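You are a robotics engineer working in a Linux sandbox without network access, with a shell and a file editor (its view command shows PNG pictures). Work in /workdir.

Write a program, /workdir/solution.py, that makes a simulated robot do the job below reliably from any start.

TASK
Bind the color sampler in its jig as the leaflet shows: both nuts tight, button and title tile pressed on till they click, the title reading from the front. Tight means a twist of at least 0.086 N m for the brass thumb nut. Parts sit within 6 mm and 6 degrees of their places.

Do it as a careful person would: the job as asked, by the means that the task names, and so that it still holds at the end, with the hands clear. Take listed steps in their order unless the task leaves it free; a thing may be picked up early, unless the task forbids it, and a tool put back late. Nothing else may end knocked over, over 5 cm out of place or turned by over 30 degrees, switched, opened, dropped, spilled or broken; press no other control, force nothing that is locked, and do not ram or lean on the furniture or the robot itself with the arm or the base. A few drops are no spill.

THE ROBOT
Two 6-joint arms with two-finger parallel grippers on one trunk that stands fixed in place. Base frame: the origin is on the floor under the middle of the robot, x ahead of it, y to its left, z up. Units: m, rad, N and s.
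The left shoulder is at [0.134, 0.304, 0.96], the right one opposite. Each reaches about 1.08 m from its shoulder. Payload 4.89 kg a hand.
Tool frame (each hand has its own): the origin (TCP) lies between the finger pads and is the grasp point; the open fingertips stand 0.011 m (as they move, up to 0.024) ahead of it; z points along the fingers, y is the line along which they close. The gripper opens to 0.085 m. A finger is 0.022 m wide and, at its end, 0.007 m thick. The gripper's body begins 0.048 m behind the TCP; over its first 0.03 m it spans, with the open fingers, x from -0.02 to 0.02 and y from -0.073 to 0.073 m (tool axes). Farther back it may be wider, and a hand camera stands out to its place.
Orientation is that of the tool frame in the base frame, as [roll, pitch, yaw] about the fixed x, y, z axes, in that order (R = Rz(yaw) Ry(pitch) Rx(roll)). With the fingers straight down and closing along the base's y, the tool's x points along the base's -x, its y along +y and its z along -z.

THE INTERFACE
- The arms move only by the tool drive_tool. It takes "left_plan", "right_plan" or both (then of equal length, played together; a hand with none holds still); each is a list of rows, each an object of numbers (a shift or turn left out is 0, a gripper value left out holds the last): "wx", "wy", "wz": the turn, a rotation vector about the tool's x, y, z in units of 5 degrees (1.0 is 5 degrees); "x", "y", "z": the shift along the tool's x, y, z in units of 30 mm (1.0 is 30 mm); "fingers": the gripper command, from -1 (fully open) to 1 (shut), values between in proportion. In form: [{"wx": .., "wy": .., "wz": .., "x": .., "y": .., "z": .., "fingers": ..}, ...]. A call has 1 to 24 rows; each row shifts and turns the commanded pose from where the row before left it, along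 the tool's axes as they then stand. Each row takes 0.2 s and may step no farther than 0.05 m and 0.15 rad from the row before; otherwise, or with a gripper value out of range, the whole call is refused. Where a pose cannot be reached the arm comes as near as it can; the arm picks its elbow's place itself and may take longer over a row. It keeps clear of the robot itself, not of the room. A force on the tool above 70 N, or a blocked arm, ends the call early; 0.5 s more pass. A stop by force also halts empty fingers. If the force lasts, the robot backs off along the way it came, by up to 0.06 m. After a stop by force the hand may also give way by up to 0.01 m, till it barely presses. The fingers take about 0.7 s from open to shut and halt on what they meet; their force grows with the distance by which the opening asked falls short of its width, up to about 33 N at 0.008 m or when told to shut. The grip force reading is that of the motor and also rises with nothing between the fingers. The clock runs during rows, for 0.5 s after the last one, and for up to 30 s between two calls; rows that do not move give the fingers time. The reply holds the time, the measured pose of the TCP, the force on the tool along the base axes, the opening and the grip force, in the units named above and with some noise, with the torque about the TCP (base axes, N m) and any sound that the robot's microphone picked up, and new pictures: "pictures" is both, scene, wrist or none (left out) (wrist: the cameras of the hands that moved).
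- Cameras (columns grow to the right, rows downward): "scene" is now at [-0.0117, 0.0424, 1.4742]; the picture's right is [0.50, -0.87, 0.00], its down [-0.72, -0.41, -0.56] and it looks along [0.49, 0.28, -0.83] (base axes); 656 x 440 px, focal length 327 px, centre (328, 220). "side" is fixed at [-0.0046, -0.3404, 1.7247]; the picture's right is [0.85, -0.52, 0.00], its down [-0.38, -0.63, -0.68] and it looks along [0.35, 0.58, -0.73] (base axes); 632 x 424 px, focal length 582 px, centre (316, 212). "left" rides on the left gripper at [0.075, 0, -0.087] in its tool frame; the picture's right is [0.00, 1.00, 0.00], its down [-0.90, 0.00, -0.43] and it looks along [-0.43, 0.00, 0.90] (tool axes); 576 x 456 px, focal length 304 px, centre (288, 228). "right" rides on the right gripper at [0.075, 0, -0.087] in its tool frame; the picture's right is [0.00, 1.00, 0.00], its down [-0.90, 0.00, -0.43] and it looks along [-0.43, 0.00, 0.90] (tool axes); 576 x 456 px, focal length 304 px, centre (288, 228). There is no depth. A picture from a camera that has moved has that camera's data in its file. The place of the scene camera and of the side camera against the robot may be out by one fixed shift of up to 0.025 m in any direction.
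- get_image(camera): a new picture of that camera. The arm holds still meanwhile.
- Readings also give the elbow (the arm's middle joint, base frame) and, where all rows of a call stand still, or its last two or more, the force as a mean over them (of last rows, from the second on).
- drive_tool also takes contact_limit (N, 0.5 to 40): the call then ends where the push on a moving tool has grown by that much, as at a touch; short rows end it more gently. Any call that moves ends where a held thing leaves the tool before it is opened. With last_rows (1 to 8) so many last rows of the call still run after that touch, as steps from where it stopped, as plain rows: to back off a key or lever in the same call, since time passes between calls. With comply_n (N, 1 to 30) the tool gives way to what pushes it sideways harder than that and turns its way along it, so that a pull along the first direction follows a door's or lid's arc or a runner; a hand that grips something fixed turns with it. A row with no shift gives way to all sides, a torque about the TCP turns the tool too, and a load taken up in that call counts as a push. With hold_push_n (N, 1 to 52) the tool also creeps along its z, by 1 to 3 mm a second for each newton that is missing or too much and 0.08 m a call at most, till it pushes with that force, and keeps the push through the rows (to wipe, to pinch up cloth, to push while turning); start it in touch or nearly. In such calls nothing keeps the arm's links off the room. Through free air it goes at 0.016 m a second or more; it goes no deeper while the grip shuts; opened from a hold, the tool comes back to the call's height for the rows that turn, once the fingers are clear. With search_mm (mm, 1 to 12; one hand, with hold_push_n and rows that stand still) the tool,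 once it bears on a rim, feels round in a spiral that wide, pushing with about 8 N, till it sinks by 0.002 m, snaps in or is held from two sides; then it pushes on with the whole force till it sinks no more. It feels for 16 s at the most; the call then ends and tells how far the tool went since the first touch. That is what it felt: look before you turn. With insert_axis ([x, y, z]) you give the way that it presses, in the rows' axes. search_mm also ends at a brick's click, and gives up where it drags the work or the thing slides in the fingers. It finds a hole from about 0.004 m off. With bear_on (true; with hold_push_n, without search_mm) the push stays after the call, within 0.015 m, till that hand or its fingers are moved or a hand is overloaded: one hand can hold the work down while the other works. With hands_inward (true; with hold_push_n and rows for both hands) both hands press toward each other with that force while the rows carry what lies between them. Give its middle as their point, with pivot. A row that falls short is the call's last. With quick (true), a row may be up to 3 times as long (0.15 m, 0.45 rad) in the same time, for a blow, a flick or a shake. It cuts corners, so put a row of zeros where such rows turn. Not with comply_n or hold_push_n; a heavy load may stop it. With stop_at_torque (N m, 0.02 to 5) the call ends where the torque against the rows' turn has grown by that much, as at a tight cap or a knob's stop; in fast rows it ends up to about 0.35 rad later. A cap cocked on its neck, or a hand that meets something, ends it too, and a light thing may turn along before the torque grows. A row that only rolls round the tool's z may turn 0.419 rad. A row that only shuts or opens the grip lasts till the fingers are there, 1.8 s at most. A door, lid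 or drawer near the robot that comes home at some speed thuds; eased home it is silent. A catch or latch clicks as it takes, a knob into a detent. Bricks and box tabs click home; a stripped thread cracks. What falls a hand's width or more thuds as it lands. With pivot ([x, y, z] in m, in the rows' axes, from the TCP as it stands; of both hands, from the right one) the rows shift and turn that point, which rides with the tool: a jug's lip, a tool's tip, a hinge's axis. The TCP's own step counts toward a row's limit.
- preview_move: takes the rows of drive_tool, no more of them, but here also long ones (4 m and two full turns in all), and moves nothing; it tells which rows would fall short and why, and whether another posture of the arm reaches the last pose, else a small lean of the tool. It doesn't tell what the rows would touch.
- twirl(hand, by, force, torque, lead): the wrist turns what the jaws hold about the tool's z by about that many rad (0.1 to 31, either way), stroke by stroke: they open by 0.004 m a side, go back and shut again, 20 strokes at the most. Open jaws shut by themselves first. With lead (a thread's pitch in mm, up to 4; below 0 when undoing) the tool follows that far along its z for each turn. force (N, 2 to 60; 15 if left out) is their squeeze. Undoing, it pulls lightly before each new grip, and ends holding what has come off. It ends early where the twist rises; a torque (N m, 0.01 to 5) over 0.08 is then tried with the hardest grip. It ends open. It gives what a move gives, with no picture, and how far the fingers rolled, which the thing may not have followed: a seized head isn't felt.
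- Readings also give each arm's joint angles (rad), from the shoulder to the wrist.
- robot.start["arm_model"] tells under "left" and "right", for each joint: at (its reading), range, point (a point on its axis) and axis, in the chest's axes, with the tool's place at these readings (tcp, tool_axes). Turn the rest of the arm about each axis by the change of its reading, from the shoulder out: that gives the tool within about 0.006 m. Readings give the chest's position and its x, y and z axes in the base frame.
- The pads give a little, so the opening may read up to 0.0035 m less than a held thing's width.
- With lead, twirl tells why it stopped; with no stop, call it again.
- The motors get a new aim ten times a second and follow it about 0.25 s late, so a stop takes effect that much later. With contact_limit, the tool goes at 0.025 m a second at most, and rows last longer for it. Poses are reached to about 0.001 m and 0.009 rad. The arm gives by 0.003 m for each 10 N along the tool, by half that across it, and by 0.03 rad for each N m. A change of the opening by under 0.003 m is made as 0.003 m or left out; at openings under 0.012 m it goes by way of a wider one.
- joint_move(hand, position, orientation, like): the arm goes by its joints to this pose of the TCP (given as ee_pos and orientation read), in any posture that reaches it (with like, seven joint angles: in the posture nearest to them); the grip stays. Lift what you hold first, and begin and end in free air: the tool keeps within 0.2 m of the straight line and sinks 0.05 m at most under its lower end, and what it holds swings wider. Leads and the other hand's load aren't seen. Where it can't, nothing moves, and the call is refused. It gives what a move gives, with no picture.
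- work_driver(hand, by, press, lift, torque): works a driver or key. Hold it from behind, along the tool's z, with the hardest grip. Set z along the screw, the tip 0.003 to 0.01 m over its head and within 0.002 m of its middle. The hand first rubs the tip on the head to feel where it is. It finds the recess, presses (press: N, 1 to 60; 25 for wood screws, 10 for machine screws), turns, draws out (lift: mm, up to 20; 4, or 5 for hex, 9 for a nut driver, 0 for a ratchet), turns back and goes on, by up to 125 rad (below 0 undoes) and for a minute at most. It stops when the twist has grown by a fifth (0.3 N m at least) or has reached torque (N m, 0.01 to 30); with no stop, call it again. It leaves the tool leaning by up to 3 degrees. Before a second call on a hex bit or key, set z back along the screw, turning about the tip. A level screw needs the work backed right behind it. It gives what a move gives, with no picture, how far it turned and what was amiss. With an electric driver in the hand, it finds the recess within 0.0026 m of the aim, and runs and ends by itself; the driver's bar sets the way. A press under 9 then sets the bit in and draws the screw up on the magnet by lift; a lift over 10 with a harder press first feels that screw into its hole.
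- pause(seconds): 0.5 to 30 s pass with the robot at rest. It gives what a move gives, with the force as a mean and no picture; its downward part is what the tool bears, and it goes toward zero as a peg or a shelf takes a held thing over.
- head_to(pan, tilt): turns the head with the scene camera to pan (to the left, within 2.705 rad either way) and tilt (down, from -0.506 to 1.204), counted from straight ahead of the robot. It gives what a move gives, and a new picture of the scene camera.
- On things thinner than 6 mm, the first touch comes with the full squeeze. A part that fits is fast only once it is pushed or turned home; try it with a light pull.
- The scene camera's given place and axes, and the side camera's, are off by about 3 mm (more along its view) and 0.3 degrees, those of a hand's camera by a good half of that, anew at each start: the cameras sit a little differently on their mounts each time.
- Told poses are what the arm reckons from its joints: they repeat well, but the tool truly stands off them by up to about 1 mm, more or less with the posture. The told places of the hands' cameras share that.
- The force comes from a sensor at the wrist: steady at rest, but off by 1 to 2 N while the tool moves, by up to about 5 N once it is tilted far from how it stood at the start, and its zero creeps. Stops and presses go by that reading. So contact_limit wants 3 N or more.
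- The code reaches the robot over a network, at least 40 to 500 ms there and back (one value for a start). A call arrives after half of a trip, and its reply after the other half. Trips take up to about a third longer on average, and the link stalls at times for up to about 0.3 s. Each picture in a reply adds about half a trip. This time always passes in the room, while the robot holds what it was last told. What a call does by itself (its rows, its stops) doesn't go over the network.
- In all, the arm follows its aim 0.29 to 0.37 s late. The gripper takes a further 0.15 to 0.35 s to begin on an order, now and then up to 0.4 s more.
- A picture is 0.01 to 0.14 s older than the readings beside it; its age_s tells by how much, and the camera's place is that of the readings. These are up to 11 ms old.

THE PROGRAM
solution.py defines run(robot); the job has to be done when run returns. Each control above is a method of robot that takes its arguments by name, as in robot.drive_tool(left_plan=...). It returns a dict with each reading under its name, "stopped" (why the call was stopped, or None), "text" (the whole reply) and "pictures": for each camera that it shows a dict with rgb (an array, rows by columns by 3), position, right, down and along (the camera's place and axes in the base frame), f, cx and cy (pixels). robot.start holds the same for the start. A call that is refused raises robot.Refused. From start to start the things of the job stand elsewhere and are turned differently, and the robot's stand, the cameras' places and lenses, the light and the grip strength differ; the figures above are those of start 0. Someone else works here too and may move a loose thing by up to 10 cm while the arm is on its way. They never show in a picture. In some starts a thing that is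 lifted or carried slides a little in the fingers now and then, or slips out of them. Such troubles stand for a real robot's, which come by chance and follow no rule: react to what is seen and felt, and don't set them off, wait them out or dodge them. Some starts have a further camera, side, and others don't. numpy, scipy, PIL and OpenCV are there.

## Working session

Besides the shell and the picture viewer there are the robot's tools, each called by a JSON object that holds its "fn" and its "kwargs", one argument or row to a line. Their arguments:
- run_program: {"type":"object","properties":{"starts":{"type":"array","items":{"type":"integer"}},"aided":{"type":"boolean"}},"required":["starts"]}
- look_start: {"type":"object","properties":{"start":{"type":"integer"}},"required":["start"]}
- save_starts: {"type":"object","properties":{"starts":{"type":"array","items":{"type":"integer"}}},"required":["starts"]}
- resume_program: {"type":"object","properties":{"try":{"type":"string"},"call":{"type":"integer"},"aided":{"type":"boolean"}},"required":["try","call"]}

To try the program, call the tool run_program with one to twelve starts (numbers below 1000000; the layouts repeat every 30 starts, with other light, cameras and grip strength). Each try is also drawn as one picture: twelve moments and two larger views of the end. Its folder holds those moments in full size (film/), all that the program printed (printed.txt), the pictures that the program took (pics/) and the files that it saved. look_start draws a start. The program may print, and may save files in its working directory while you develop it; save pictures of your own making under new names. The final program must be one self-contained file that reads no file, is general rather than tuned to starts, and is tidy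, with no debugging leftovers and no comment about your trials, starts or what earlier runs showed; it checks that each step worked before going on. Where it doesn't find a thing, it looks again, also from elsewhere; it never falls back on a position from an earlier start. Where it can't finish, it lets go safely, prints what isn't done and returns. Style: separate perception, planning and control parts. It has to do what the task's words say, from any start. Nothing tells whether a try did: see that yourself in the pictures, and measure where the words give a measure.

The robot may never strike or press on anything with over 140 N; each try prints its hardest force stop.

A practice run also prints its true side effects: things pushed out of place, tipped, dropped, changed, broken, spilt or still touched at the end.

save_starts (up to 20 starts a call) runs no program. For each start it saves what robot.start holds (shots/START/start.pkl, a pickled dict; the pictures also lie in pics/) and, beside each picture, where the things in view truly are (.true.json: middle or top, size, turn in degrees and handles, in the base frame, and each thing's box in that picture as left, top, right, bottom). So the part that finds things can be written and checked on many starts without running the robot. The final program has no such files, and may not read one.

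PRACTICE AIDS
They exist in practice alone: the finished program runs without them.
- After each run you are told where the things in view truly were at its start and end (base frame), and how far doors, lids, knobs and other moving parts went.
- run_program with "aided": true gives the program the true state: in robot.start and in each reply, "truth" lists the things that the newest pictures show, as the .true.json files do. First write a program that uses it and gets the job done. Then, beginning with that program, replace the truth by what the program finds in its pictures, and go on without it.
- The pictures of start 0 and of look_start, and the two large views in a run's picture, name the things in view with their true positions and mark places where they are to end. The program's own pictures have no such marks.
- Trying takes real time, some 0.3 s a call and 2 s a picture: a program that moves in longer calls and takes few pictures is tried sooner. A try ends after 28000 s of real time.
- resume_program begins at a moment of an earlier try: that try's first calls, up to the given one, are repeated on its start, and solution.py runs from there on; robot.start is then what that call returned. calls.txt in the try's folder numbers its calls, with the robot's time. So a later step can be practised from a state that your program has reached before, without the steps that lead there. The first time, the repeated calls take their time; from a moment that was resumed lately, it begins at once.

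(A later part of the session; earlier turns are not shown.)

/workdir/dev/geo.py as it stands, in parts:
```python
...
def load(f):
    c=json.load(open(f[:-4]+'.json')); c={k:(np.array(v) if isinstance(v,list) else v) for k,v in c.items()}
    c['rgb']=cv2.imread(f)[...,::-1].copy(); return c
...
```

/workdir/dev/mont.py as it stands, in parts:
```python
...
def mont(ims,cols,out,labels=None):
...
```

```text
go [0.42  0.505 1.   ] err [-0.1 -0.1  0.2] [0.0035 0.002  0.0009] t 1.4 [-0.531, -0.178, 0.0, 2.07, 1.717, 1.676, -0.52]
go [0.42  0.125 1.   ] err [ 0.  -0.2  2. ] [ 0.0035 -0.001   0.0009] t 4.1 [0.358, 0.038, 0.0, 1.862, 1.712, 1.504, 0.353]
go [0.49  0.315 0.87 ] err [-0.1 -0.7 -1.7] [-0.0106  0.     -0.0006] t 6.4 [-0.072, 0.094, 0.0, 2.246, 2.339, 1.56, -0.072]
go [0.48  0.315 0.87 ] err [ 0.7 -0.2  0. ] [ 0.003  -0.0004 -0.0022] t 9.6 [-0.066, 0.072, 0.0, 2.265, 2.337, 1.574, 1.503]
go [0.46  0.375 0.9  ] err [-0.1  0.1  1.3] [-0.002  -0.0016  0.0002] t 15.1 [-0.229, -0.072, 0.0, 2.304, 2.234, 1.569, -1.798]
go [0.471 0.308 0.83 ] err [ 0.2  0.3 -0.4] [0.001  0.0006 0.0022] t 16.7 [-0.054, 0.148, 0.0, 2.33, 2.477, 1.573, -1.623]
go [0.509 0.308 0.83 ] err [0.  0.3 0. ] [ 0.      0.0036 -0.0048] t 18.0 [-0.049, 0.222, 0.0, 2.229, 2.447, 1.571, -1.625]
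go [0.364 0.614 0.835] err [-0.6 -0.8 -0.1] [-0.0038 -0.0062  0.0054] t 20.6 [-0.955, -0.023, 0.0, 2.498, 2.475, 1.564, -2.642]
go [0.553 0.601 0.835] err [ 0.1 -0.4 -0.7] [ 0.0049  0.0018 -0.0032] t 22.6 [-0.607, 0.333, 0.0, 2.053, 2.388, 1.576, -2.128]
go [0.459 0.597 0.835] err [-0.1 -0.1  0.3] [-0.     -0.0004 -0.0016] t 24.1 [-0.73, 0.157, 0.0, 2.295, 2.452, 1.571, -2.424]
go [0.354 0.481 0.83 ] err [ 0.   0.3 -0.2] [ 0.003  -0.0004  0.0022] t 26.0 [-0.667, -0.18, 0.0, 2.648, 2.471, 1.574, -2.236]
go [0.423 0.446 0.83 ] err [ 0.3 -0.3  0.2] [-0.002   0.0016  0.0012] t 27.7 [-0.449, 0.005, 0.0, 2.487, 2.491, 1.569, -2.018]
go [0.366 0.426 0.83 ] err [ 0.2 -0.2  0.4] [-0.003  -0.0016  0.0012] t 29.2 [-0.476, -0.162, 0.0, 2.632, 2.47, 1.567, -2.046]
go [0.356 0.373 0.83 ] err [-1.1  0.3 -0.3] [ 0.005   0.0016 -0.0018] t 30.6 [-0.304, -0.183, 0.0, 2.649, 2.466, 1.576, -1.876]
go [0.427 0.178 0.83 ] err [-0.5  0.   0.3] [ 0.005   0.0006 -0.0018] t 32.7 [0.276, 0.175, 0.0, 2.292, 2.466, 1.576, -1.297]
go [0.5   0.148 0.83 ] err [ 0.2 -0.1  0.4] [-0.011   0.0036  0.0002] t 34.1 [0.286, 0.325, 0.0, 2.08, 2.405, 1.56, -1.285]
go [0.545 0.03  0.835] err [0.4 0.4 0.3] [ 0.004  -0.0016  0.0002] t 35.8 [0.461, 0.513, 0.0, 1.759, 2.272, 1.574, -1.11]
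go [0.444 0.022 0.835] err [-0.3  0.4 -0.3] [ 0.0005 -0.0076 -0.0036] t 37.5 [0.56, 0.382, 0.0, 1.977, 2.367, 1.574, -0.944]
go [0.356 0.019 0.835] err [-0.1 -0.5  0.3] [-0.0039  0.0018  0.0076] t 38.9 [0.661, 0.281, 0.0, 2.128, 2.409, 1.567, -0.955]

start 57: the program ran to its end; ended at 48 s after 38 calls; force stops 0; side effects: none; picture: runs/006_start57/film.png
truly, at the start (base frame, m): blue painted leaf middle [0.447, 0.552, 0.757], turned -92.0 degrees; cream spacer strip middle [0.36, 0.375, 0.755], turned -90.0 degrees; green painted leaf middle [0.363, 0.0, 0.757], turned -93.0 degrees; cream spacer strip middle [0.364, 0.325, 0.755], turned -87.0 degrees; yellow painted leaf middle [0.363, 0.542, 0.757], turned -93.0 degrees; cream spacer strip middle [0.357, 0.262, 0.755], turned -86.0 degrees; orange painted leaf middle [0.453, -0.04, 0.757], turned -93.0 degrees; cream spacer strip middle [0.36, 0.21, 0.755], turned -90.0 degrees; red painted leaf middle [0.64, 0.557, 0.743], turned -105.0 degrees; cream spacer strip middle [0.36, 0.155, 0.755], turned -90.0 degrees; black front cover middle [0.545, -0.02, 0.758], turned -90.0 degrees; brass thumb nut middle [0.421, 0.416, 0.745], turned -179.0 degrees; brass thumb nut middle [0.563, 0.385, 0.745], turned -53.0 degrees; title tile middle [0.446, 0.127, 0.744], turned -71.0 degrees; teal button middle [0.517, 0.113, 0.745], turned -56.0 degrees; black sample album middle [0.527, -0.303, 1.083], turned -90.0 degrees
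truly, at the end (base frame, m): blue painted leaf middle [0.447, 0.552, 0.757], turned -92.0 degrees; cream spacer strip middle [0.36, 0.375, 0.755], turned -90.0 degrees; green painted leaf middle [0.363, 0.0, 0.757], turned -93.0 degrees; cream spacer strip middle [0.364, 0.325, 0.755], turned -87.0 degrees; yellow painted leaf middle [0.363, 0.542, 0.757], turned -93.0 degrees; cream spacer strip middle [0.357, 0.262, 0.755], turned -86.0 degrees; orange painted leaf middle [0.453, -0.04, 0.757], turned -93.0 degrees; cream spacer strip middle [0.36, 0.21, 0.755], turned -90.0 degrees; red painted leaf middle [0.64, 0.557, 0.743], turned -105.0 degrees; cream spacer strip middle [0.36, 0.155, 0.755], turned -90.0 degrees; black front cover middle [0.545, -0.02, 0.758], turned -90.0 degrees; brass thumb nut middle [0.421, 0.416, 0.745], turned -179.0 degrees; brass thumb nut middle [0.563, 0.385, 0.745], turned -53.0 degrees; title tile middle [0.446, 0.127, 0.744], turned -71.0 degrees; teal button middle [0.517, 0.113, 0.745], turned -56.0 degrees; black sample album middle [0.527, -0.303, 1.083], turned -90.0 degrees
go [0.42  0.455 1.   ] err [ 0.   0.7 -0.3] [ 0.0055 -0.006   0.0025] t 1.5 [-0.419, -0.204, 0.0, 2.089, 1.71, 1.655, -0.41]
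go [0.42  0.075 1.   ] err [-1.2 -1.1  1.6] [-0.0016  0.007  -0.0013] t 4.7 [0.449, 0.113, 0.0, 1.782, 1.71, 1.48, 0.44]
go [0.49  0.265 0.87 ] err [ 0.4  0.1 -0.2] [-0.0036  0.003   0.0004] t 7.4 [0.045, 0.126, 0.0, 2.204, 2.327, 1.566, 0.045]
go [0.48  0.265 0.87 ] err [ 1.  -0.3 -0.4] [-0.002  -0.0016 -0.0032] t 11.1 [0.049, 0.105, 0.0, 2.231, 2.337, 1.571, 1.618]
go [0.46  0.325 0.9  ] err [-0.8  0.3  0.8] [-0.002  -0.0016  0.0002] t 16.9 [-0.101, -0.051, 0.0, 2.285, 2.238, 1.567, -1.672]
go [0.471 0.258 0.83 ] err [ 0.2  0.1 -0.1] [ 0.005  -0.0056  0.0022] t 19.0 [0.07, 0.18, 0.0, 2.288, 2.473, 1.578, -1.497]
go [0.509 0.258 0.83 ] err [ 0.3 -0.2 -1.2] [-0.      0.0056  0.0012] t 20.6 [0.061, 0.255, 0.0, 2.187, 2.438, 1.571, -1.506]
go [0.64  0.557 0.835] err [0.9 0.2 0.3] [-0.0033 -0.0008 -0.003 ] t 23.5 [-0.461, 0.464, 0.0, 1.84, 2.302, 1.567, -2.297]
go [0.447 0.552 0.835] err [-0.8 -0.4 -0.1] [-0.0002 -0.0056 -0.0039] t 25.9 [-0.663, 0.094, 0.0, 2.375, 2.473, 1.567, -2.272]
go [0.363 0.542 0.835] err [ 0.5 -1.   0.6] [0.005  0.0002 0.0056] t 27.8 [-0.798, -0.115, 0.0, 2.578, 2.466, 1.574, -2.416]
go [0.421 0.416 0.83 ] err [-0.4 -0.2 -0.3] [ 0.004   0.0076 -0.0038] t 29.9 [-0.365, 0.002, 0.0, 2.494, 2.491, 1.578, -1.937]
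go [0.563 0.385 0.83 ] err [0.5 0.5 0.8] [-0.005  -0.0036  0.0032] t 32.1 [-0.202, 0.3, 0.0, 2.117, 2.419, 1.566, -1.77]
go [0.36  0.375 0.83 ] err [-0.1  0.4  0.3] [-0.002  -0.0056 -0.0018] t 34.6 [-0.312, -0.173, 0.0, 2.642, 2.475, 1.567, -1.887]
go [0.364 0.325 0.83 ] err [-0.2  0.2 -0.1] [ 0.004   0.0016 -0.0018] t 36.5 [-0.129, -0.119, 0.0, 2.602, 2.482, 1.574, -1.702]
go [0.446 0.127 0.83 ] err [ 1.1 -0.3  0.2] [ 0.004   0.0016 -0.0018] t 39.0 [0.37, 0.267, 0.0, 2.166, 2.428, 1.574, -1.203]
go [0.517 0.113 0.83 ] err [0.3 1.2 0.5] [-0.007  -0.0004  0.0072] t 41.0 [0.34, 0.386, 0.0, 1.986, 2.374, 1.564, -1.223]
go [0.363 0.    0.835] err [-0.5  0.5 -0.5] [-0.0029  0.0017  0.0016] t 43.5 [0.682, 0.318, 0.0, 2.075, 2.393, 1.567, -0.939]
go [ 0.545 -0.02   0.835] err [ 0.  -1.4 -0.1] [ 0.004   0.0036 -0.0048] t 45.9 [0.532, 0.578, 0.0, 1.649, 2.222, 1.573, -1.044]
go [ 0.453 -0.04   0.835] err [-0.1  0.5 -0.1] [-0.0024 -0.0085  0.0036] t 47.7 [0.641, 0.478, 0.0, 1.822, 2.309, 1.574, -0.977]

start 58: the program ran to its end; ended at 28 s after 38 calls; force stops 0; side effects: none; picture: runs/006_start58/film.png
truly, at the start (base frame, m): blue painted leaf middle [0.468, 0.605, 0.757], turned -93.0 degrees; cream spacer strip middle [0.356, 0.439, 0.755], turned -84.0 degrees; green painted leaf middle [0.349, 0.026, 0.757], turned -87.0 degrees; cream spacer strip middle [0.363, 0.376, 0.755], turned -95.0 degrees; yellow painted leaf middle [0.337, 0.599, 0.757], turned -97.0 degrees; cream spacer strip middle [0.354, 0.305, 0.755], turned -91.0 degrees; orange painted leaf middle [0.442, 0.029, 0.757], turned -97.0 degrees; cream spacer strip middle [0.354, 0.258, 0.755], turned -94.0 degrees; red painted leaf middle [0.593, 0.623, 0.755], turned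 -83.0 degrees; cream spacer strip middle [0.355, 0.194, 0.755], turned -84.0 degrees; black front cover middle [0.545, 0.03, 0.758], turned -90.0 degrees; brass thumb nut middle [0.439, 0.493, 0.745], turned -118.0 degrees; brass thumb nut middle [0.577, 0.397, 0.745], turned 63.0 degrees; title tile middle [0.452, 0.173, 0.744], turned 32.0 degrees; teal button middle [0.541, 0.176, 0.745], turned -111.0 degrees; black sample album middle [0.535, -0.373, 1.088], turned -90.0 degrees
truly, at the end (base frame, m): blue painted leaf middle [0.468, 0.605, 0.757], turned -93.0 degrees; cream spacer strip middle [0.356, 0.439, 0.755], turned -84.0 degrees; green painted leaf middle [0.349, 0.026, 0.757], turned -87.0 degrees; cream spacer strip middle [0.363, 0.376, 0.755], turned -95.0 degrees; yellow painted leaf middle [0.337, 0.599, 0.757], turned -97.0 degrees; cream spacer strip middle [0.354, 0.305, 0.755], turned -91.0 degrees; orange painted leaf middle [0.442, 0.029, 0.757], turned -97.0 degrees; cream spacer strip middle [0.354, 0.258, 0.755], turned -94.0 degrees; red painted leaf middle [0.593, 0.623, 0.755], turned -83.0 degrees; cream spacer strip middle [0.355, 0.194, 0.755], turned -84.0 degrees; black front cover middle [0.545, 0.03, 0.758], turned -90.0 degrees; brass thumb nut middle [0.439, 0.493, 0.745], turned -118.0 degrees; brass thumb nut middle [0.577, 0.397, 0.745], turned 63.0 degrees; title tile middle [0.452, 0.173, 0.744], turned 32.0 degrees; teal button middle [0.541, 0.176, 0.745], turned -111.0 degrees; black back cover middle [0.49, 0.315, 0.772], turned -90.0 degrees
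go [0.42  0.505 1.   ] err [-1.  -0.3 -0.1] [ 0.0035 -0.001   0.0009] t 1.1 [-0.532, -0.182, 0.0, 2.073, 1.723, 1.674, -0.522]
go [0.42  0.125 1.   ] err [-0.3  0.3  2. ] [ 0.0035  0.001  -0.0001] t 3.7 [0.358, 0.04, 0.0, 1.861, 1.71, 1.503, 0.351]
go [0.49  0.315 0.87 ] err [ 1.3 -0.9 -1.4] [-0.0106  0.002   0.0006] t 5.8 [-0.072, 0.096, 0.0, 2.243, 2.335, 1.56, -0.072]
go [0.48  0.315 0.87 ] err [-0.5 -0.4 -0.7] [ 0.004  -0.0016  0.0038] t 8.9 [-0.068, 0.07, 0.0, 2.271, 2.342, 1.574, 1.506]
go [0.46  0.375 0.9  ] err [  9.8 -26.8 -13.9] [-2.8000e-03  2.0000e-04 -1.4978e+00] t 12.2 [-0.155, -0.005, 0.0, 2.29, 2.283, 1.569, 3.06]
go [0.471 0.308 0.83 ] err [-1.5 41.1 56. ] [-1.3000e-03  1.8000e-03 -1.4908e+00] t 13.4 [-0.157, -0.005, 0.0, 2.29, 2.283, 1.571, 3.065]
go [0.509 0.308 0.83 ] err [-39.9  41.9  54.8] [-1.3000e-03  1.8000e-03 -1.4908e+00] t 14.5 [-0.159, -0.005, 0.0, 2.293, 2.286, 1.571, 3.063]
go [0.593 0.623 0.835] err [-122.5 -269.    50. ] [-0.0043 -0.0089 -1.604 ] t 15.6 [-0.175, -0.005, 0.0, 2.295, 2.29, 1.562, 3.056]
go [0.468 0.605 0.835] err [   2.3 -246.7   49. ] [-0.0049 -0.0083 -1.4124] t 16.7 [-0.185, -0.005, 0.0, 2.299, 2.293, 1.562, 3.063]
go [0.337 0.599 0.835] err [ 131.1 -235.6   47.9] [-0.0187 -0.0127 -1.3245] t 17.8 [-0.206, -0.012, 0.0, 2.306, 2.288, 1.552, 3.058]
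go [0.439 0.493 0.83 ] err [  27.9 -127.3   52.8] [-0.0174 -0.0132 -1.4387] t 19.0 [-0.211, -0.014, 0.0, 2.309, 2.288, 1.552, 3.061]
go [0.356 0.439 0.83 ] err [110.1 -71.7  52. ] [-0.0174 -0.0132 -1.4387] t 20.1 [-0.216, -0.016, 0.0, 2.313, 2.292, 1.552, 3.056]
go [0.577 0.397 0.83 ] err [-110.5  -27.9   51.8] [-0.0214 -0.0213 -1.4297] t 21.2 [-0.225, -0.017, 0.0, 2.314, 2.295, 1.543, 3.056]
go [0.363 0.376 0.83 ] err [102.8  -5.2  51.1] [-0.022  -0.0222 -1.4207] t 22.3 [-0.23, -0.017, 0.0, 2.32, 2.299, 1.543, 3.06]
go [0.541 0.176 0.83 ] err [-75.2 194.7  51.1] [-0.022  -0.0222 -1.4207] t 23.4 [-0.23, -0.017, 0.0, 2.32, 2.299, 1.543, 3.06]
go [0.452 0.173 0.83 ] err [ 13.8 197.7  51.1] [-0.022  -0.0222 -1.4207] t 24.6 [-0.23, -0.017, 0.0, 2.32, 2.299, 1.543, 3.06]
go [0.545 0.03  0.835] err [-79.3 340.8  46.1] [-0.0252 -0.0309 -1.4206] t 25.7 [-0.236, -0.019, 0.0, 2.323, 2.3, 1.534, 3.054]
go [0.442 0.029 0.835] err [ 22.8 341.3  45.8] [-0.0266 -0.0289 -1.2985] t 26.8 [-0.236, -0.023, 0.0, 2.325, 2.3, 1.534, 3.054]
go [0.349 0.026 0.835] err [115.2 343.   46.2] [-0.0235 -0.0325 -1.466 ] t 27.9 [-0.232, -0.023, 0.0, 2.325, 2.3, 1.534, 3.067]
```

```bash
cd /workdir; ls runs; df -h . | tail -1; du -sh runs
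```

```text
003_start0
004_start0
005_start0
006_start35
006_start36
006_start37
006_start40
006_start42
006_start44
006_start46
006_start47
006_start50
006_start52
006_start57
006_start58
/dev/vda        252G  2.0G   80G   3% /
402M	runs
```

```bash
cd /workdir; ls; ls dev view runs | head -100; cat dev/base.py dev/geo.py dev/jigfit.py
```

```text
dev
pics
runs
shots
solution.py
start0
view
dev:
base.py
crop.py
geo.py
jigfit.py
mont.py

runs:
003_start0
004_start0
005_start0
006_start35
006_start36
006_start37
006_start40
006_start42
006_start44
006_start46
006_start47
006_start50
006_start52
006_start57
006_start58

view:
a.png
b.png
c.png
import numpy as np, pickle, json
from scipy.spatial.transform import Rotation as Rot
def pose(r):
    return np.array(r['left_ee_pos']), Rot.from_euler('xyz', r['left_orientation']).as_matrix()
def down(yaw=0.0, pitch=0.0):
    return Rot.from_euler('z',yaw).as_matrix()@Rot.from_euler('y',-pitch).as_matrix()@np.diag([-1.,1,-1])
class A:
    def __init__(s,robot):
        s.robot=robot; s.r=robot.start; s.g=-1; s.log=[]
    def go(s,p,R,step=0.04,rstep=0.13,**kw):
        p0,R0=pose(s.r); p=np.array(p,float)
        rv=Rot.from_matrix(R0.T@R).as_rotvec()
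        n=max(1,int(np.ceil(max(np.linalg.norm(p-p0)/step,np.linalg.norm(rv)/rstep))))
        rows=[]
        for i in range(n):
            Ri=R0@Rot.from_rotvec(rv*i/n).as_matrix()
            d=Ri.T@(p-p0)/n/0.03; w=rv/n/np.radians(5)
            rows.append(dict(x=d[0],y=d[1],z=d[2],wx=w[0],wy=w[1],wz=w[2],fingers=s.g))
        rows=[{k:float(v) for k,v in r.items()} for r in rows]
        while rows:
            s.r=s.robot.drive_tool(left_plan=rows[:24],**kw); rows=rows[24:]
            if s.r['stopped']: print('stopped',s.r['stopped']); break
        p1,R1=pose(s.r)
        print('go',p.round(4),'err',((p1-p)*1000).round(2),Rot.from_matrix(R1@R.T).as_rotvec().round(4),'t',s.r['t'],s.r['left_joint angles'])
        return s.r
    def pic(s,cam='left'):
        r=s.robot.get_image(camera=cam); s.log.append(r); return r
    def save(s):
        pickle.dump(s.log,open('log.pkl','wb'))
import numpy as np,cv2,pickle,json,glob
def proj(c,P):
    P=np.asarray(P,float)-np.asarray(c['position'])
    z=P@np.asarray(c['along'])
    return np.stack([c['cx']+c['f']*(P@np.asarray(c['right']))/z,c['cy']+c['f']*(P@np.asarray(c['down']))/z],-1)
def ray(c,uv):
    uv=np.asarray(uv,float)
    return np.asarray(c['along'])+((uv[...,0:1]-c['cx'])*np.asarray(c['right'])+(uv[...,1:2]-c['cy'])*np.asarray(c['down']))/c['f']
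def back(c,uv,z):
    d=ray(c,uv); p=np.asarray(c['position'])
    return p+d*((z-p[2])/d[...,2:3])
def top(c,z,x0,x1,y0,y1,res):
    # rows: x decreasing, cols: y decreasing
    xs=np.arange(x1,x0,-res); ys=np.arange(y1,y0,-res)
    X,Y=np.meshgrid(xs,ys,indexing='ij')
    uv=proj(c,np.stack([X,Y,np.full_like(X,z)],-1)).astype(np.float32)-0.5
    return cv2.remap(c['rgb'],uv[...,0],uv[...,1],cv2.INTER_CUBIC)
def tri(cs,uvs):
    A=np.zeros((3,3));b=np.zeros(3)
    for c,uv in zip(cs,uvs):
        d=ray(c,uv);d/=np.linalg.norm(d);M=np.eye(3)-np.outer(d,d);A+=M;b+=M@np.asarray(c['position'])
    P=np.linalg.solve(A,b)
    return P,[np.round(proj(c,P)-uv,1) for c,uv in zip(cs,uvs)]
def load(f):
    c=json.load(open(f[:-4]+'.json')); c={k:(np.array(v) if isinstance(v,list) else v) for k,v in c.items()}
    c['rgb']=cv2.imread(f)[...,::-1].copy(); return c
def truth(s):
    T={}
    for f in glob.glob(f'/workdir/shots/{s}/pics/*.true.json'):
        for t in json.load(open(f))['things']: T[(t['name'],tuple(t['centre']))]=t
    return list(T.values())
import sys; sys.path.insert(0,'dev')
import numpy as np, cv2
from scipy.spatial.transform import Rotation as Rot
from scipy.optimize import least_squares
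from scipy.ndimage import gaussian_filter1d
from geo import load
np.set_printoptions(precision=3,suppress=True,linewidth=160)
def camof(c,m):
    R=np.column_stack([c['right'],c['down'],c['along']]); R=Rot.from_matrix(R).as_matrix()
    return R@Rot.from_rotvec(m[3:6]*1e-3).as_matrix(), c['position']+R@m[:3]*1e-3
def pr(c,m,P):
    R,p=camof(c,m); q=(P-p)@R
    xy=q[:,:2]/q[:,2:]
    xy=xy*(1+m[6]*1e-3+m[7]*1e-3*(xy**2).sum(1,keepdims=True))
    return xy*c['f']+[c['cx']-.5,c['cy']-.5]
def seg(a,b,n,k):
    t=np.linspace(0.06,0.94,k)[:,None]; a=np.array(a,float);b=np.array(b,float)
    return a+(b-a)*t,np.tile(n,(k,1)).astype(float)
def model(d):
    L,W,l,w,h,hb=d
    S=[]
    for s in (1,-1):
        S+=[seg([s*L,-W,0],[s*L,W,0],[s,0,0],25),seg([-L,s*W,0],[L,s*W,0],[0,s,0],40)]
        S+=[seg([s*l,-w,h],[s*l,w,h],[-s,0,0],20),seg([21,s*w,h],[l,s*w,h],[0,-s,0],14),seg([-l,s*w,h],[-21,s*w,h],[0,-s,0],14)]
        S+=[seg([-17,s*29,hb],[17,s*29,hb],[0,s,0],10)]
    return np.vstack([s[0] for s in S])*1e-3,np.vstack([s[1] for s in S])
def world(x):
    P,N=model(x[12:18]); R=Rot.from_euler('z',x[11]*1e-3+np.pi/2).as_matrix()
    return P@R.T+x[8:11]*1e-3,N@R.T
def meas(c,x,reach):
    P,N=world(x); u=pr(c,x,P); T=np.cross([0,0,1],N); t=pr(c,x,P+T*1e-4)-u; t/=np.linalg.norm(t,axis=1,keepdims=True)
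    n=np.c_[t[:,1],-t[:,0]]
    s=np.arange(-reach-3,reach+3.01,0.25)
    prof=0
    for k in (-2,-1,0,1,2):
        q=(u[:,None]+s[None,:,None]*n[:,None]+k*t[:,None]).astype(np.float32)
        prof=prof+cv2.remap(c['rgb'].astype(np.float32),q[...,0],q[...,1],cv2.INTER_LINEAR)/5
    g=np.linalg.norm(gaussian_filter1d(prof,3,axis=1,order=1)*4,axis=2)[:,12:-12]; s=s[12:-12]
    i=np.clip(g.argmax(1),1,len(s)-2); r=np.arange(len(u)); a,b,cc=g[r,i-1],g[r,i],g[r,i+1]
    off=s[i]+0.25*np.clip((a-cc)/(2*(a-2*b+cc)-1e-9),-1,1)
    vis=((camof(c,x)[1]-P)*N).sum(1)
    ok=(u[:,0]>5)&(u[:,0]<570)&(u[:,1]>5)&(u[:,1]<400)&(b>4)&((u[:,1]<260)|(abs(u[:,0]-288)<95))&(vis<0.003)
    return ok,u+off[:,None]*n,n
def solve(cs,x,free,verbose=True):
    for reach in (5,3,2,1.5):
        M=[meas(c,x,reach) for c in cs]
        def res(y,split=False):
            z=x.copy(); z[free]=y; P,_=world(z)
            r=[((pr(c,z,P[ok])-q[ok])*n[ok]).sum(1) for c,(ok,q,n) in zip(cs,M)]
            return r if split else np.concatenate(r)
        s=least_squares(res,x[free],loss='cauchy',f_scale=0.3*reach/1.5); x=x.copy(); x[free]=s.x
    print('mount',x[:6],'f,k',x[6:8],'jig',x[8:12],'dims',x[12:])
    if verbose: print('  med',np.array([np.median(abs(r)) for r in res(s.x,True)]))
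    return x
if __name__=='__main__':
    d='runs/004_start0/pics/';e='runs/003_start0/pics/'
    L=lambda n,dd=d: load(f'{dd}{n:03d}_left.png')
    cs=[L(n) for n in (2,11,67,69,72,74,76,79,82,84,87)]+[L(n,e) for n in (2,17,20,34)]
    x=np.r_[np.zeros(8),491,367,745.5,0,110.5,50.5,80.3,29.3,6,4]
    x=solve(cs,x,list(range(6))+list(range(8,18)))
    x1=solve(cs,x,list(range(18)))
    for sub in ([1,7,9],[1,3,9],[1,3,7,9],[0,1,5,6,7,9],[1,2,3,4,5,6]):
        print(sub); solve([cs[i] for i in sub],x,[0,1,3,4,5,8,9,10,11])
```

```bash
cd /workdir; cat solution.py; cat dev/mont.py dev/crop.py; cat shots/0/pics/000_scene.true.json | head -c 6000
```

```text
import numpy as np, pickle, json
from scipy.spatial.transform import Rotation as Rot
def pose(r):
    return np.array(r['left_ee_pos']), Rot.from_euler('xyz', r['left_orientation']).as_matrix()
def down(yaw=0.0, pitch=0.0):
    return Rot.from_euler('z',yaw).as_matrix()@Rot.from_euler('y',-pitch).as_matrix()@np.diag([-1.,1,-1])
class A:
    def __init__(s,robot):
        s.robot=robot; s.r=robot.start; s.g=-1; s.log=[]
    def go(s,p,R,step=0.04,rstep=0.13,**kw):
        p0,R0=pose(s.r); p=np.array(p,float)
        rv=Rot.from_matrix(R0.T@R).as_rotvec()
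        n=max(1,int(np.ceil(max(np.linalg.norm(p-p0)/step,np.linalg.norm(rv)/rstep))))
        rows=[]
        for i in range(n):
            Ri=R0@Rot.from_rotvec(rv*i/n).as_matrix()
            d=Ri.T@(p-p0)/n/0.03; w=rv/n/np.radians(5)
            rows.append(dict(x=d[0],y=d[1],z=d[2],wx=w[0],wy=w[1],wz=w[2],fingers=s.g))
        rows=[{k:float(v) for k,v in r.items()} for r in rows]
        while rows:
            s.r=s.robot.drive_tool(left_plan=rows[:24],**kw); rows=rows[24:]
            if s.r['stopped']: print('stopped',s.r['stopped']); break
        p1,R1=pose(s.r)
        print('go',p.round(4),'err',((p1-p)*1000).round(2),Rot.from_matrix(R1@R.T).as_rotvec().round(4),'t',s.r['t'],s.r['left_joint angles'])
        return s.r
    def pic(s,cam='left'):
        r=s.robot.get_image(camera=cam); s.log.append(r); return r
    def save(s):
        pickle.dump(s.log,open('log.pkl','wb'))
def run(robot):
    a=A(robot)
    import builtins
    Y=-np.pi/2
    T=robot.start['truth']
    fc=[t for t in T if t['name']=='black front cover'][0]['centre']
    jx,jy=0.49,fc[1]+0.285
    data=[('start',robot.start)]
    def shot(tag,p,R):
        p0,R0=pose(a.r)
        a.go(p,R,step=0.048,rstep=0.145)
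        r=robot.get_image(camera='left'); r['reading']={k:v for k,v in a.r.items() if k.startswith('left_')}
        data.append((tag,r))
    shot('sl',[jx-0.07,jy+0.19,1.0],down(0,-0.2))
    shot('sr',[jx-0.07,jy-0.19,1.0],down(0,-0.2))
    shot('c0',[jx,jy,0.87],down(0))
    shot('c1',[jx-0.01,jy,0.87],down(np.pi/2))
    shot('c2',[jx-0.03,jy+0.06,0.90],down(Y))
    shot('p0',[jx-0.019,jy+0.068-0.075,0.83],down(Y))
    shot('p1',[jx+0.019,jy+0.068-0.075,0.83],down(Y))
    seen={}
    for _,r in data:
        for t in r['truth']: seen[(t['name'],tuple(t['centre']))]=t
    ts=[t for t in seen.values() if t['centre'][2]<0.8 and 'back' not in t['name']]
    sp=[t for t in ts if 'spacer' in t['name']]
    ts=[t for t in ts if 'spacer' not in t['name']]+sp[:2]
    for t in sorted(ts,key=lambda t:-t['centre'][1]):
        c=t['centre']
        if t['size'][0]>0.1: shot(t['name'],[c[0],c[1],0.835],down(np.radians(t['yaw'])))
        else: shot(t['name'],[c[0],c[1],0.83],down(Y))
    for _,r in data:
        r['pictures']={k:v for k,v in r['pictures'].items() if k in('left','scene')}
    pickle.dump(data,open('data.pkl','wb'))
import sys,cv2,numpy as np
def mont(ims,cols,out,labels=None):
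    h=max(i.shape[0] for i in ims);w=max(i.shape[1] for i in ims)
    rows=(len(ims)+cols-1)//cols
    M=np.zeros((rows*h,cols*w,3),np.uint8)
    for k,i in enumerate(ims):
        if i.ndim==2: i=cv2.cvtColor(i,cv2.COLOR_GRAY2BGR)
        r,c=divmod(k,cols);M[r*h:r*h+i.shape[0],c*w:c*w+i.shape[1]]=i
        if labels: cv2.putText(M,str(labels[k]),(c*w+4,r*h+16),0,0.55,(0,255,255),2)
    cv2.imwrite(out,M)
if __name__=='__main__':
    out=sys.argv[1];cols=int(sys.argv[2]);fs=sys.argv[3:]
    mont([cv2.imread(f) for f in fs],cols,out,['/'.join(f.split('/')[-3:]) for f in fs])
import cv2,numpy as np
def crop(f,x,y,w,h,s,gain=1.8):
    i=cv2.imread(f) if isinstance(f,str) else f[...,::-1]
    i=i[max(y,0):y+h,max(x,0):x+w]
    i=cv2.resize(i,None,fx=s,fy=s,interpolation=cv2.INTER_CUBIC)
    return np.clip(i.astype(float)*gain,0,255).astype(np.uint8)
{"time_s": 0.0, "things": [{"name": "blue painted leaf", "centre": [0.458, 0.635, 0.757], "size": [0.16, 0.058, 0.006], "yaw": -84.0, "tilt": 0, "foot_top_z": [0.754, 0.76], "box": [224, 149, 262, 176]}, {"name": "cream spacer strip", "centre": [0.36, 0.475, 0.755], "size": [0.024, 0.058, 0.003], "yaw": -90.0, "tilt": 0, "foot_top_z": [0.754, 0.757], "box": [247, 196, 267, 215]}, {"name": "green painted leaf", "centre": [0.367, 0.099, 0.757], "size": [0.16, 0.058, 0.006], "yaw": -98.0, "tilt": 0, "foot_top_z": [0.754, 0.76], "box": [353, 241, 424, 296]}, {"name": "cream spacer strip", "centre": [0.365, 0.428, 0.755], "size": [0.024, 0.058, 0.003], "yaw": -96.0, "tilt": 0, "foot_top_z": [0.754, 0.757], "box": [262, 202, 283, 221]}, {"name": "yellow painted leaf", "centre": [0.342, 0.669, 0.757], "size": [0.16, 0.058, 0.006], "yaw": -95.0, "tilt": 0, "foot_top_z": [0.754, 0.76]}, {"name": "cream spacer strip", "centre": [0.359, 0.38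, 0.755], "size": [0.024, 0.058, 0.003], "yaw": -101.0, "tilt": 0, "foot_top_z": [0.754, 0.757], "box": [275, 211, 297, 230]}, {"name": "orange painted leaf", "centre": [0.46, 0.072, 0.757], "size": [0.16, 0.058, 0.006], "yaw": -89.0, "tilt": 0, "foot_top_z": [0.754, 0.76], "box": [378, 221, 447, 266]}, {"name": "cream spacer strip", "centre": [0.355, 0.328, 0.755], "size": [0.024, 0.058, 0.003], "yaw": -90.0, "tilt": 0, "foot_top_z": [0.754, 0.757], "box": [293, 220, 313, 240]}, {"name": "red painted leaf", "centre": [0.546, 0.636, 0.757], "size": [0.16, 0.058, 0.006], "yaw": -87.0, "tilt": 0, "foot_top_z": [0.754, 0.76], "box": [225, 129, 279, 158]}, {"name": "cream spacer strip", "centre": [0.36, 0.244, 0.755], "size": [0.024, 0.058, 0.003], "yaw": -95.0, "tilt": 0, "foot_top_z": [0.754, 0.757], "box": [322, 232, 343, 254]}, {"name": "black front cover", "centre": [0.545, 0.08, 0.758], "size": [0.16, 0.058, 0.009], "yaw": -90.0, "tilt": 0, "foot_top_z": [0.754, 0.763], "box": [389, 197, 455, 238]}, {"name": "brass thumb nut", "centre": [0.551, 0.414, 0.745], "size": [0.014, 0.014, 0.011], "yaw": -12.0, "tilt": 0, "foot_top_z": [0.74, 0.751]}, {"name": "brass thumb nut", "centre": [0.468, 0.484, 0.745], "size": [0.014, 0.014, 0.011], "yaw": -88.0, "tilt": 0, "foot_top_z": [0.74, 0.751]}, {"name": "title tile", "centre": [0.444, 0.224, 0.744], "size": [0.046, 0.032, 0.008], "yaw": -106.0, "tilt": 0, "foot_top_z": [0.74, 0.748], "box": [345, 215, 366, 234]}, {"name": "teal button", "centre": [0.563, 0.269, 0.745], "size": [0.022, 0.022, 0.01], "yaw": -103.0, "tilt": 0, "foot_top_z": [0.74, 0.749], "box": [356, 184, 364, 191]}, {"name": "green sample album", "centre": [0.539, -0.279, 1.122], "size": [0.043, 0.208, 0.271], "yaw": -90.0, "tilt": 0, "foot_top_z": [0.987, 1.258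], "box": [635, 253, 656, 278]}]}
```

View /workdir/start0/pics/000_scene.png

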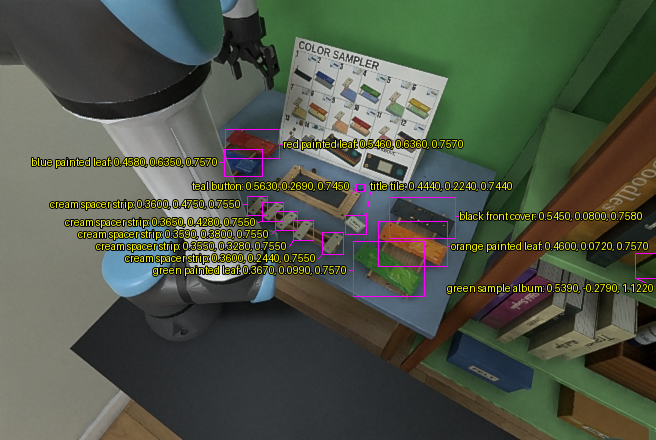

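```bash
cd /workdir; cat > dev/ds.py <<'E'
import pickle,sys,numpy as np,cv2
sys.path.insert(0,'/workdir/dev')
from mont import mont
def ds(s):
    return pickle.load(open(f'/workdir/runs/006_start{s}/data.pkl','rb'))
if __name__=='__main__':
    d=ds(int(sys.argv[1])); idx=[int(a) for a in sys.argv[3:]]
    mont([d[i][1]['pictures']['left']['rgb'][...,::-1] for i in idx],int(sys.argv[2]),'view/a.png',[d[i][0] for i in idx])
    print([(i,t) for i,(t,_) in enumerate(d)])
E
python3 dev/ds.py 40 3 1 2 3 4 5 6; ls runs/003_start0/pics | head -60
```

```text
[(0, 'start'), (1, 'sl'), (2, 'sr'), (3, 'c0'), (4, 'c1'), (5, 'c2'), (6, 'p0'), (7, 'p1'), (8, 'red painted leaf'), (9, 'yellow painted leaf'), (10, 'blue painted leaf'), (11, 'brass thumb nut'), (12, 'cream spacer strip'), (13, 'brass thumb nut'), (14, 'cream spacer strip'), (15, 'teal button'), (16, 'title tile'), (17, 'black front cover'), (18, 'orange painted leaf'), (19, 'green painted leaf')]
000_left.json
000_left.png
000_right.json
000_right.png
000_scene.json
000_scene.png
000_side.json
000_side.png
002_left.json
002_left.png
003_scene.json
003_scene.png
005_left.json
005_left.png
007_left.json
007_left.png
010_left.json
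010_left.png
012_left.json
012_left.png
015_left.json
015_left.png
017_left.json
017_left.png
020_left.json
020_left.png
022_left.json
022_left.png
024_left.json
024_left.png
027_left.json
027_left.png
029_left.json
029_left.png
032_left.json
032_left.png
034_left.json
034_left.png
037_left.json
037_left.png
```

View /workdir/view/a.png

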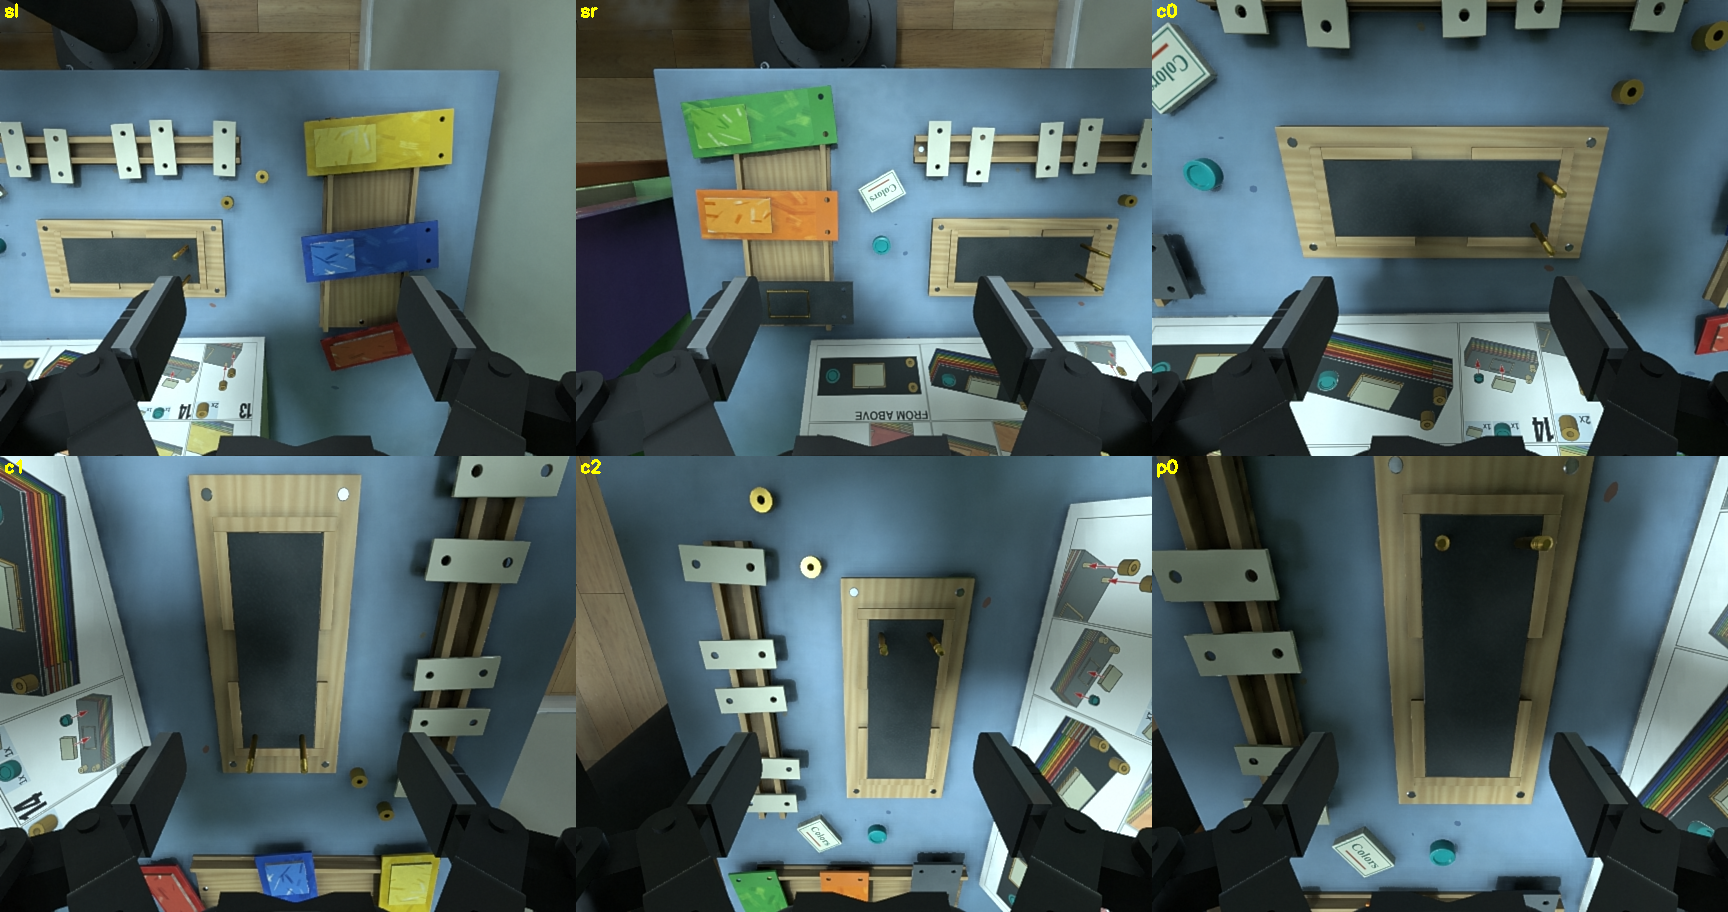

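```bash
cd /workdir; python3 dev/ds.py 40 3 8 10 11 12 15 16 17 18 19 >/dev/null; python3 - <<'E'
import sys; sys.path.insert(0,'dev')
from ds import *
d=ds(40)
print(d[0][1].keys())
print(d[0][1]['text'][:1500])
print({k:(v if k!='rgb' else v.shape) for k,v in d[1][1]['pictures']['left'].items()})
E
```

```text
dict_keys(['stopped', 'text', 't', 'left_ee_pos', 'left_orientation', 'left_force', 'left_ft_torque', 'left_gripper_width', 'left_finger_force', 'left_joint angles', 'left_elbow', 'right_ee_pos', 'right_orientation', 'right_force', 'right_ft_torque', 'right_gripper_width', 'right_finger_force', 'right_joint angles', 'right_elbow', 'chest position', 'chest axes', 'head pan, tilt', 'truth', 'pictures', 'arm_model'])
t: 0.0
left_ee_pos: [0.3345, 0.5088, 1.0409]
left_orientation: [3.14, 0.0, 3.14]
left_force: [0.0, 0.0, 0.0]
left_ft_torque: [0.0, 0.0, 0.0]
left_gripper_width: 0.0853
left_finger_force: 0.1
left_joint angles: [-0.794, -0.586, 0.0, 2.238, 1.651, 1.573, -0.796]
left_elbow: [-0.1001, 0.2469, 1.3141]
right_ee_pos: [0.3639, -0.3929, 0.9639]
right_orientation: [-3.141, 0.0, -3.141]
right_force: [0.0, 0.0, 0.0]
right_ft_torque: [0.0, 0.0, 0.0]
right_gripper_width: 0.0853
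right_finger_force: 0.0
right_joint angles: [-0.365, -0.478, 0.0, 2.391, 1.913, 1.571, -0.365]
right_elbow: [-0.1202, -0.344, 1.3371]
chest position: [-0.0001, -0.0, 0.9599]
chest axes: [[1.0, 0.0, 0.0], [0.0, 1.0, 0.0], [0.0, 0.0, 1.0]]
head pan, tilt: [0.538, 0.976]
{'position': array([0.3639, 0.5051, 1.0996]), 'right': array([-8.e-04,  1.e+00, -1.e-04]), 'down': array([9.712e-01, 8.000e-04, 2.384e-01]), 'along': array([ 2.384e-01,  1.000e-04, -9.712e-01]), 'f': 303.5, 'cx': 288.0, 'cy': 228.0, 'age_s': 0.025, 'rgb': (456, 576, 3)}
```

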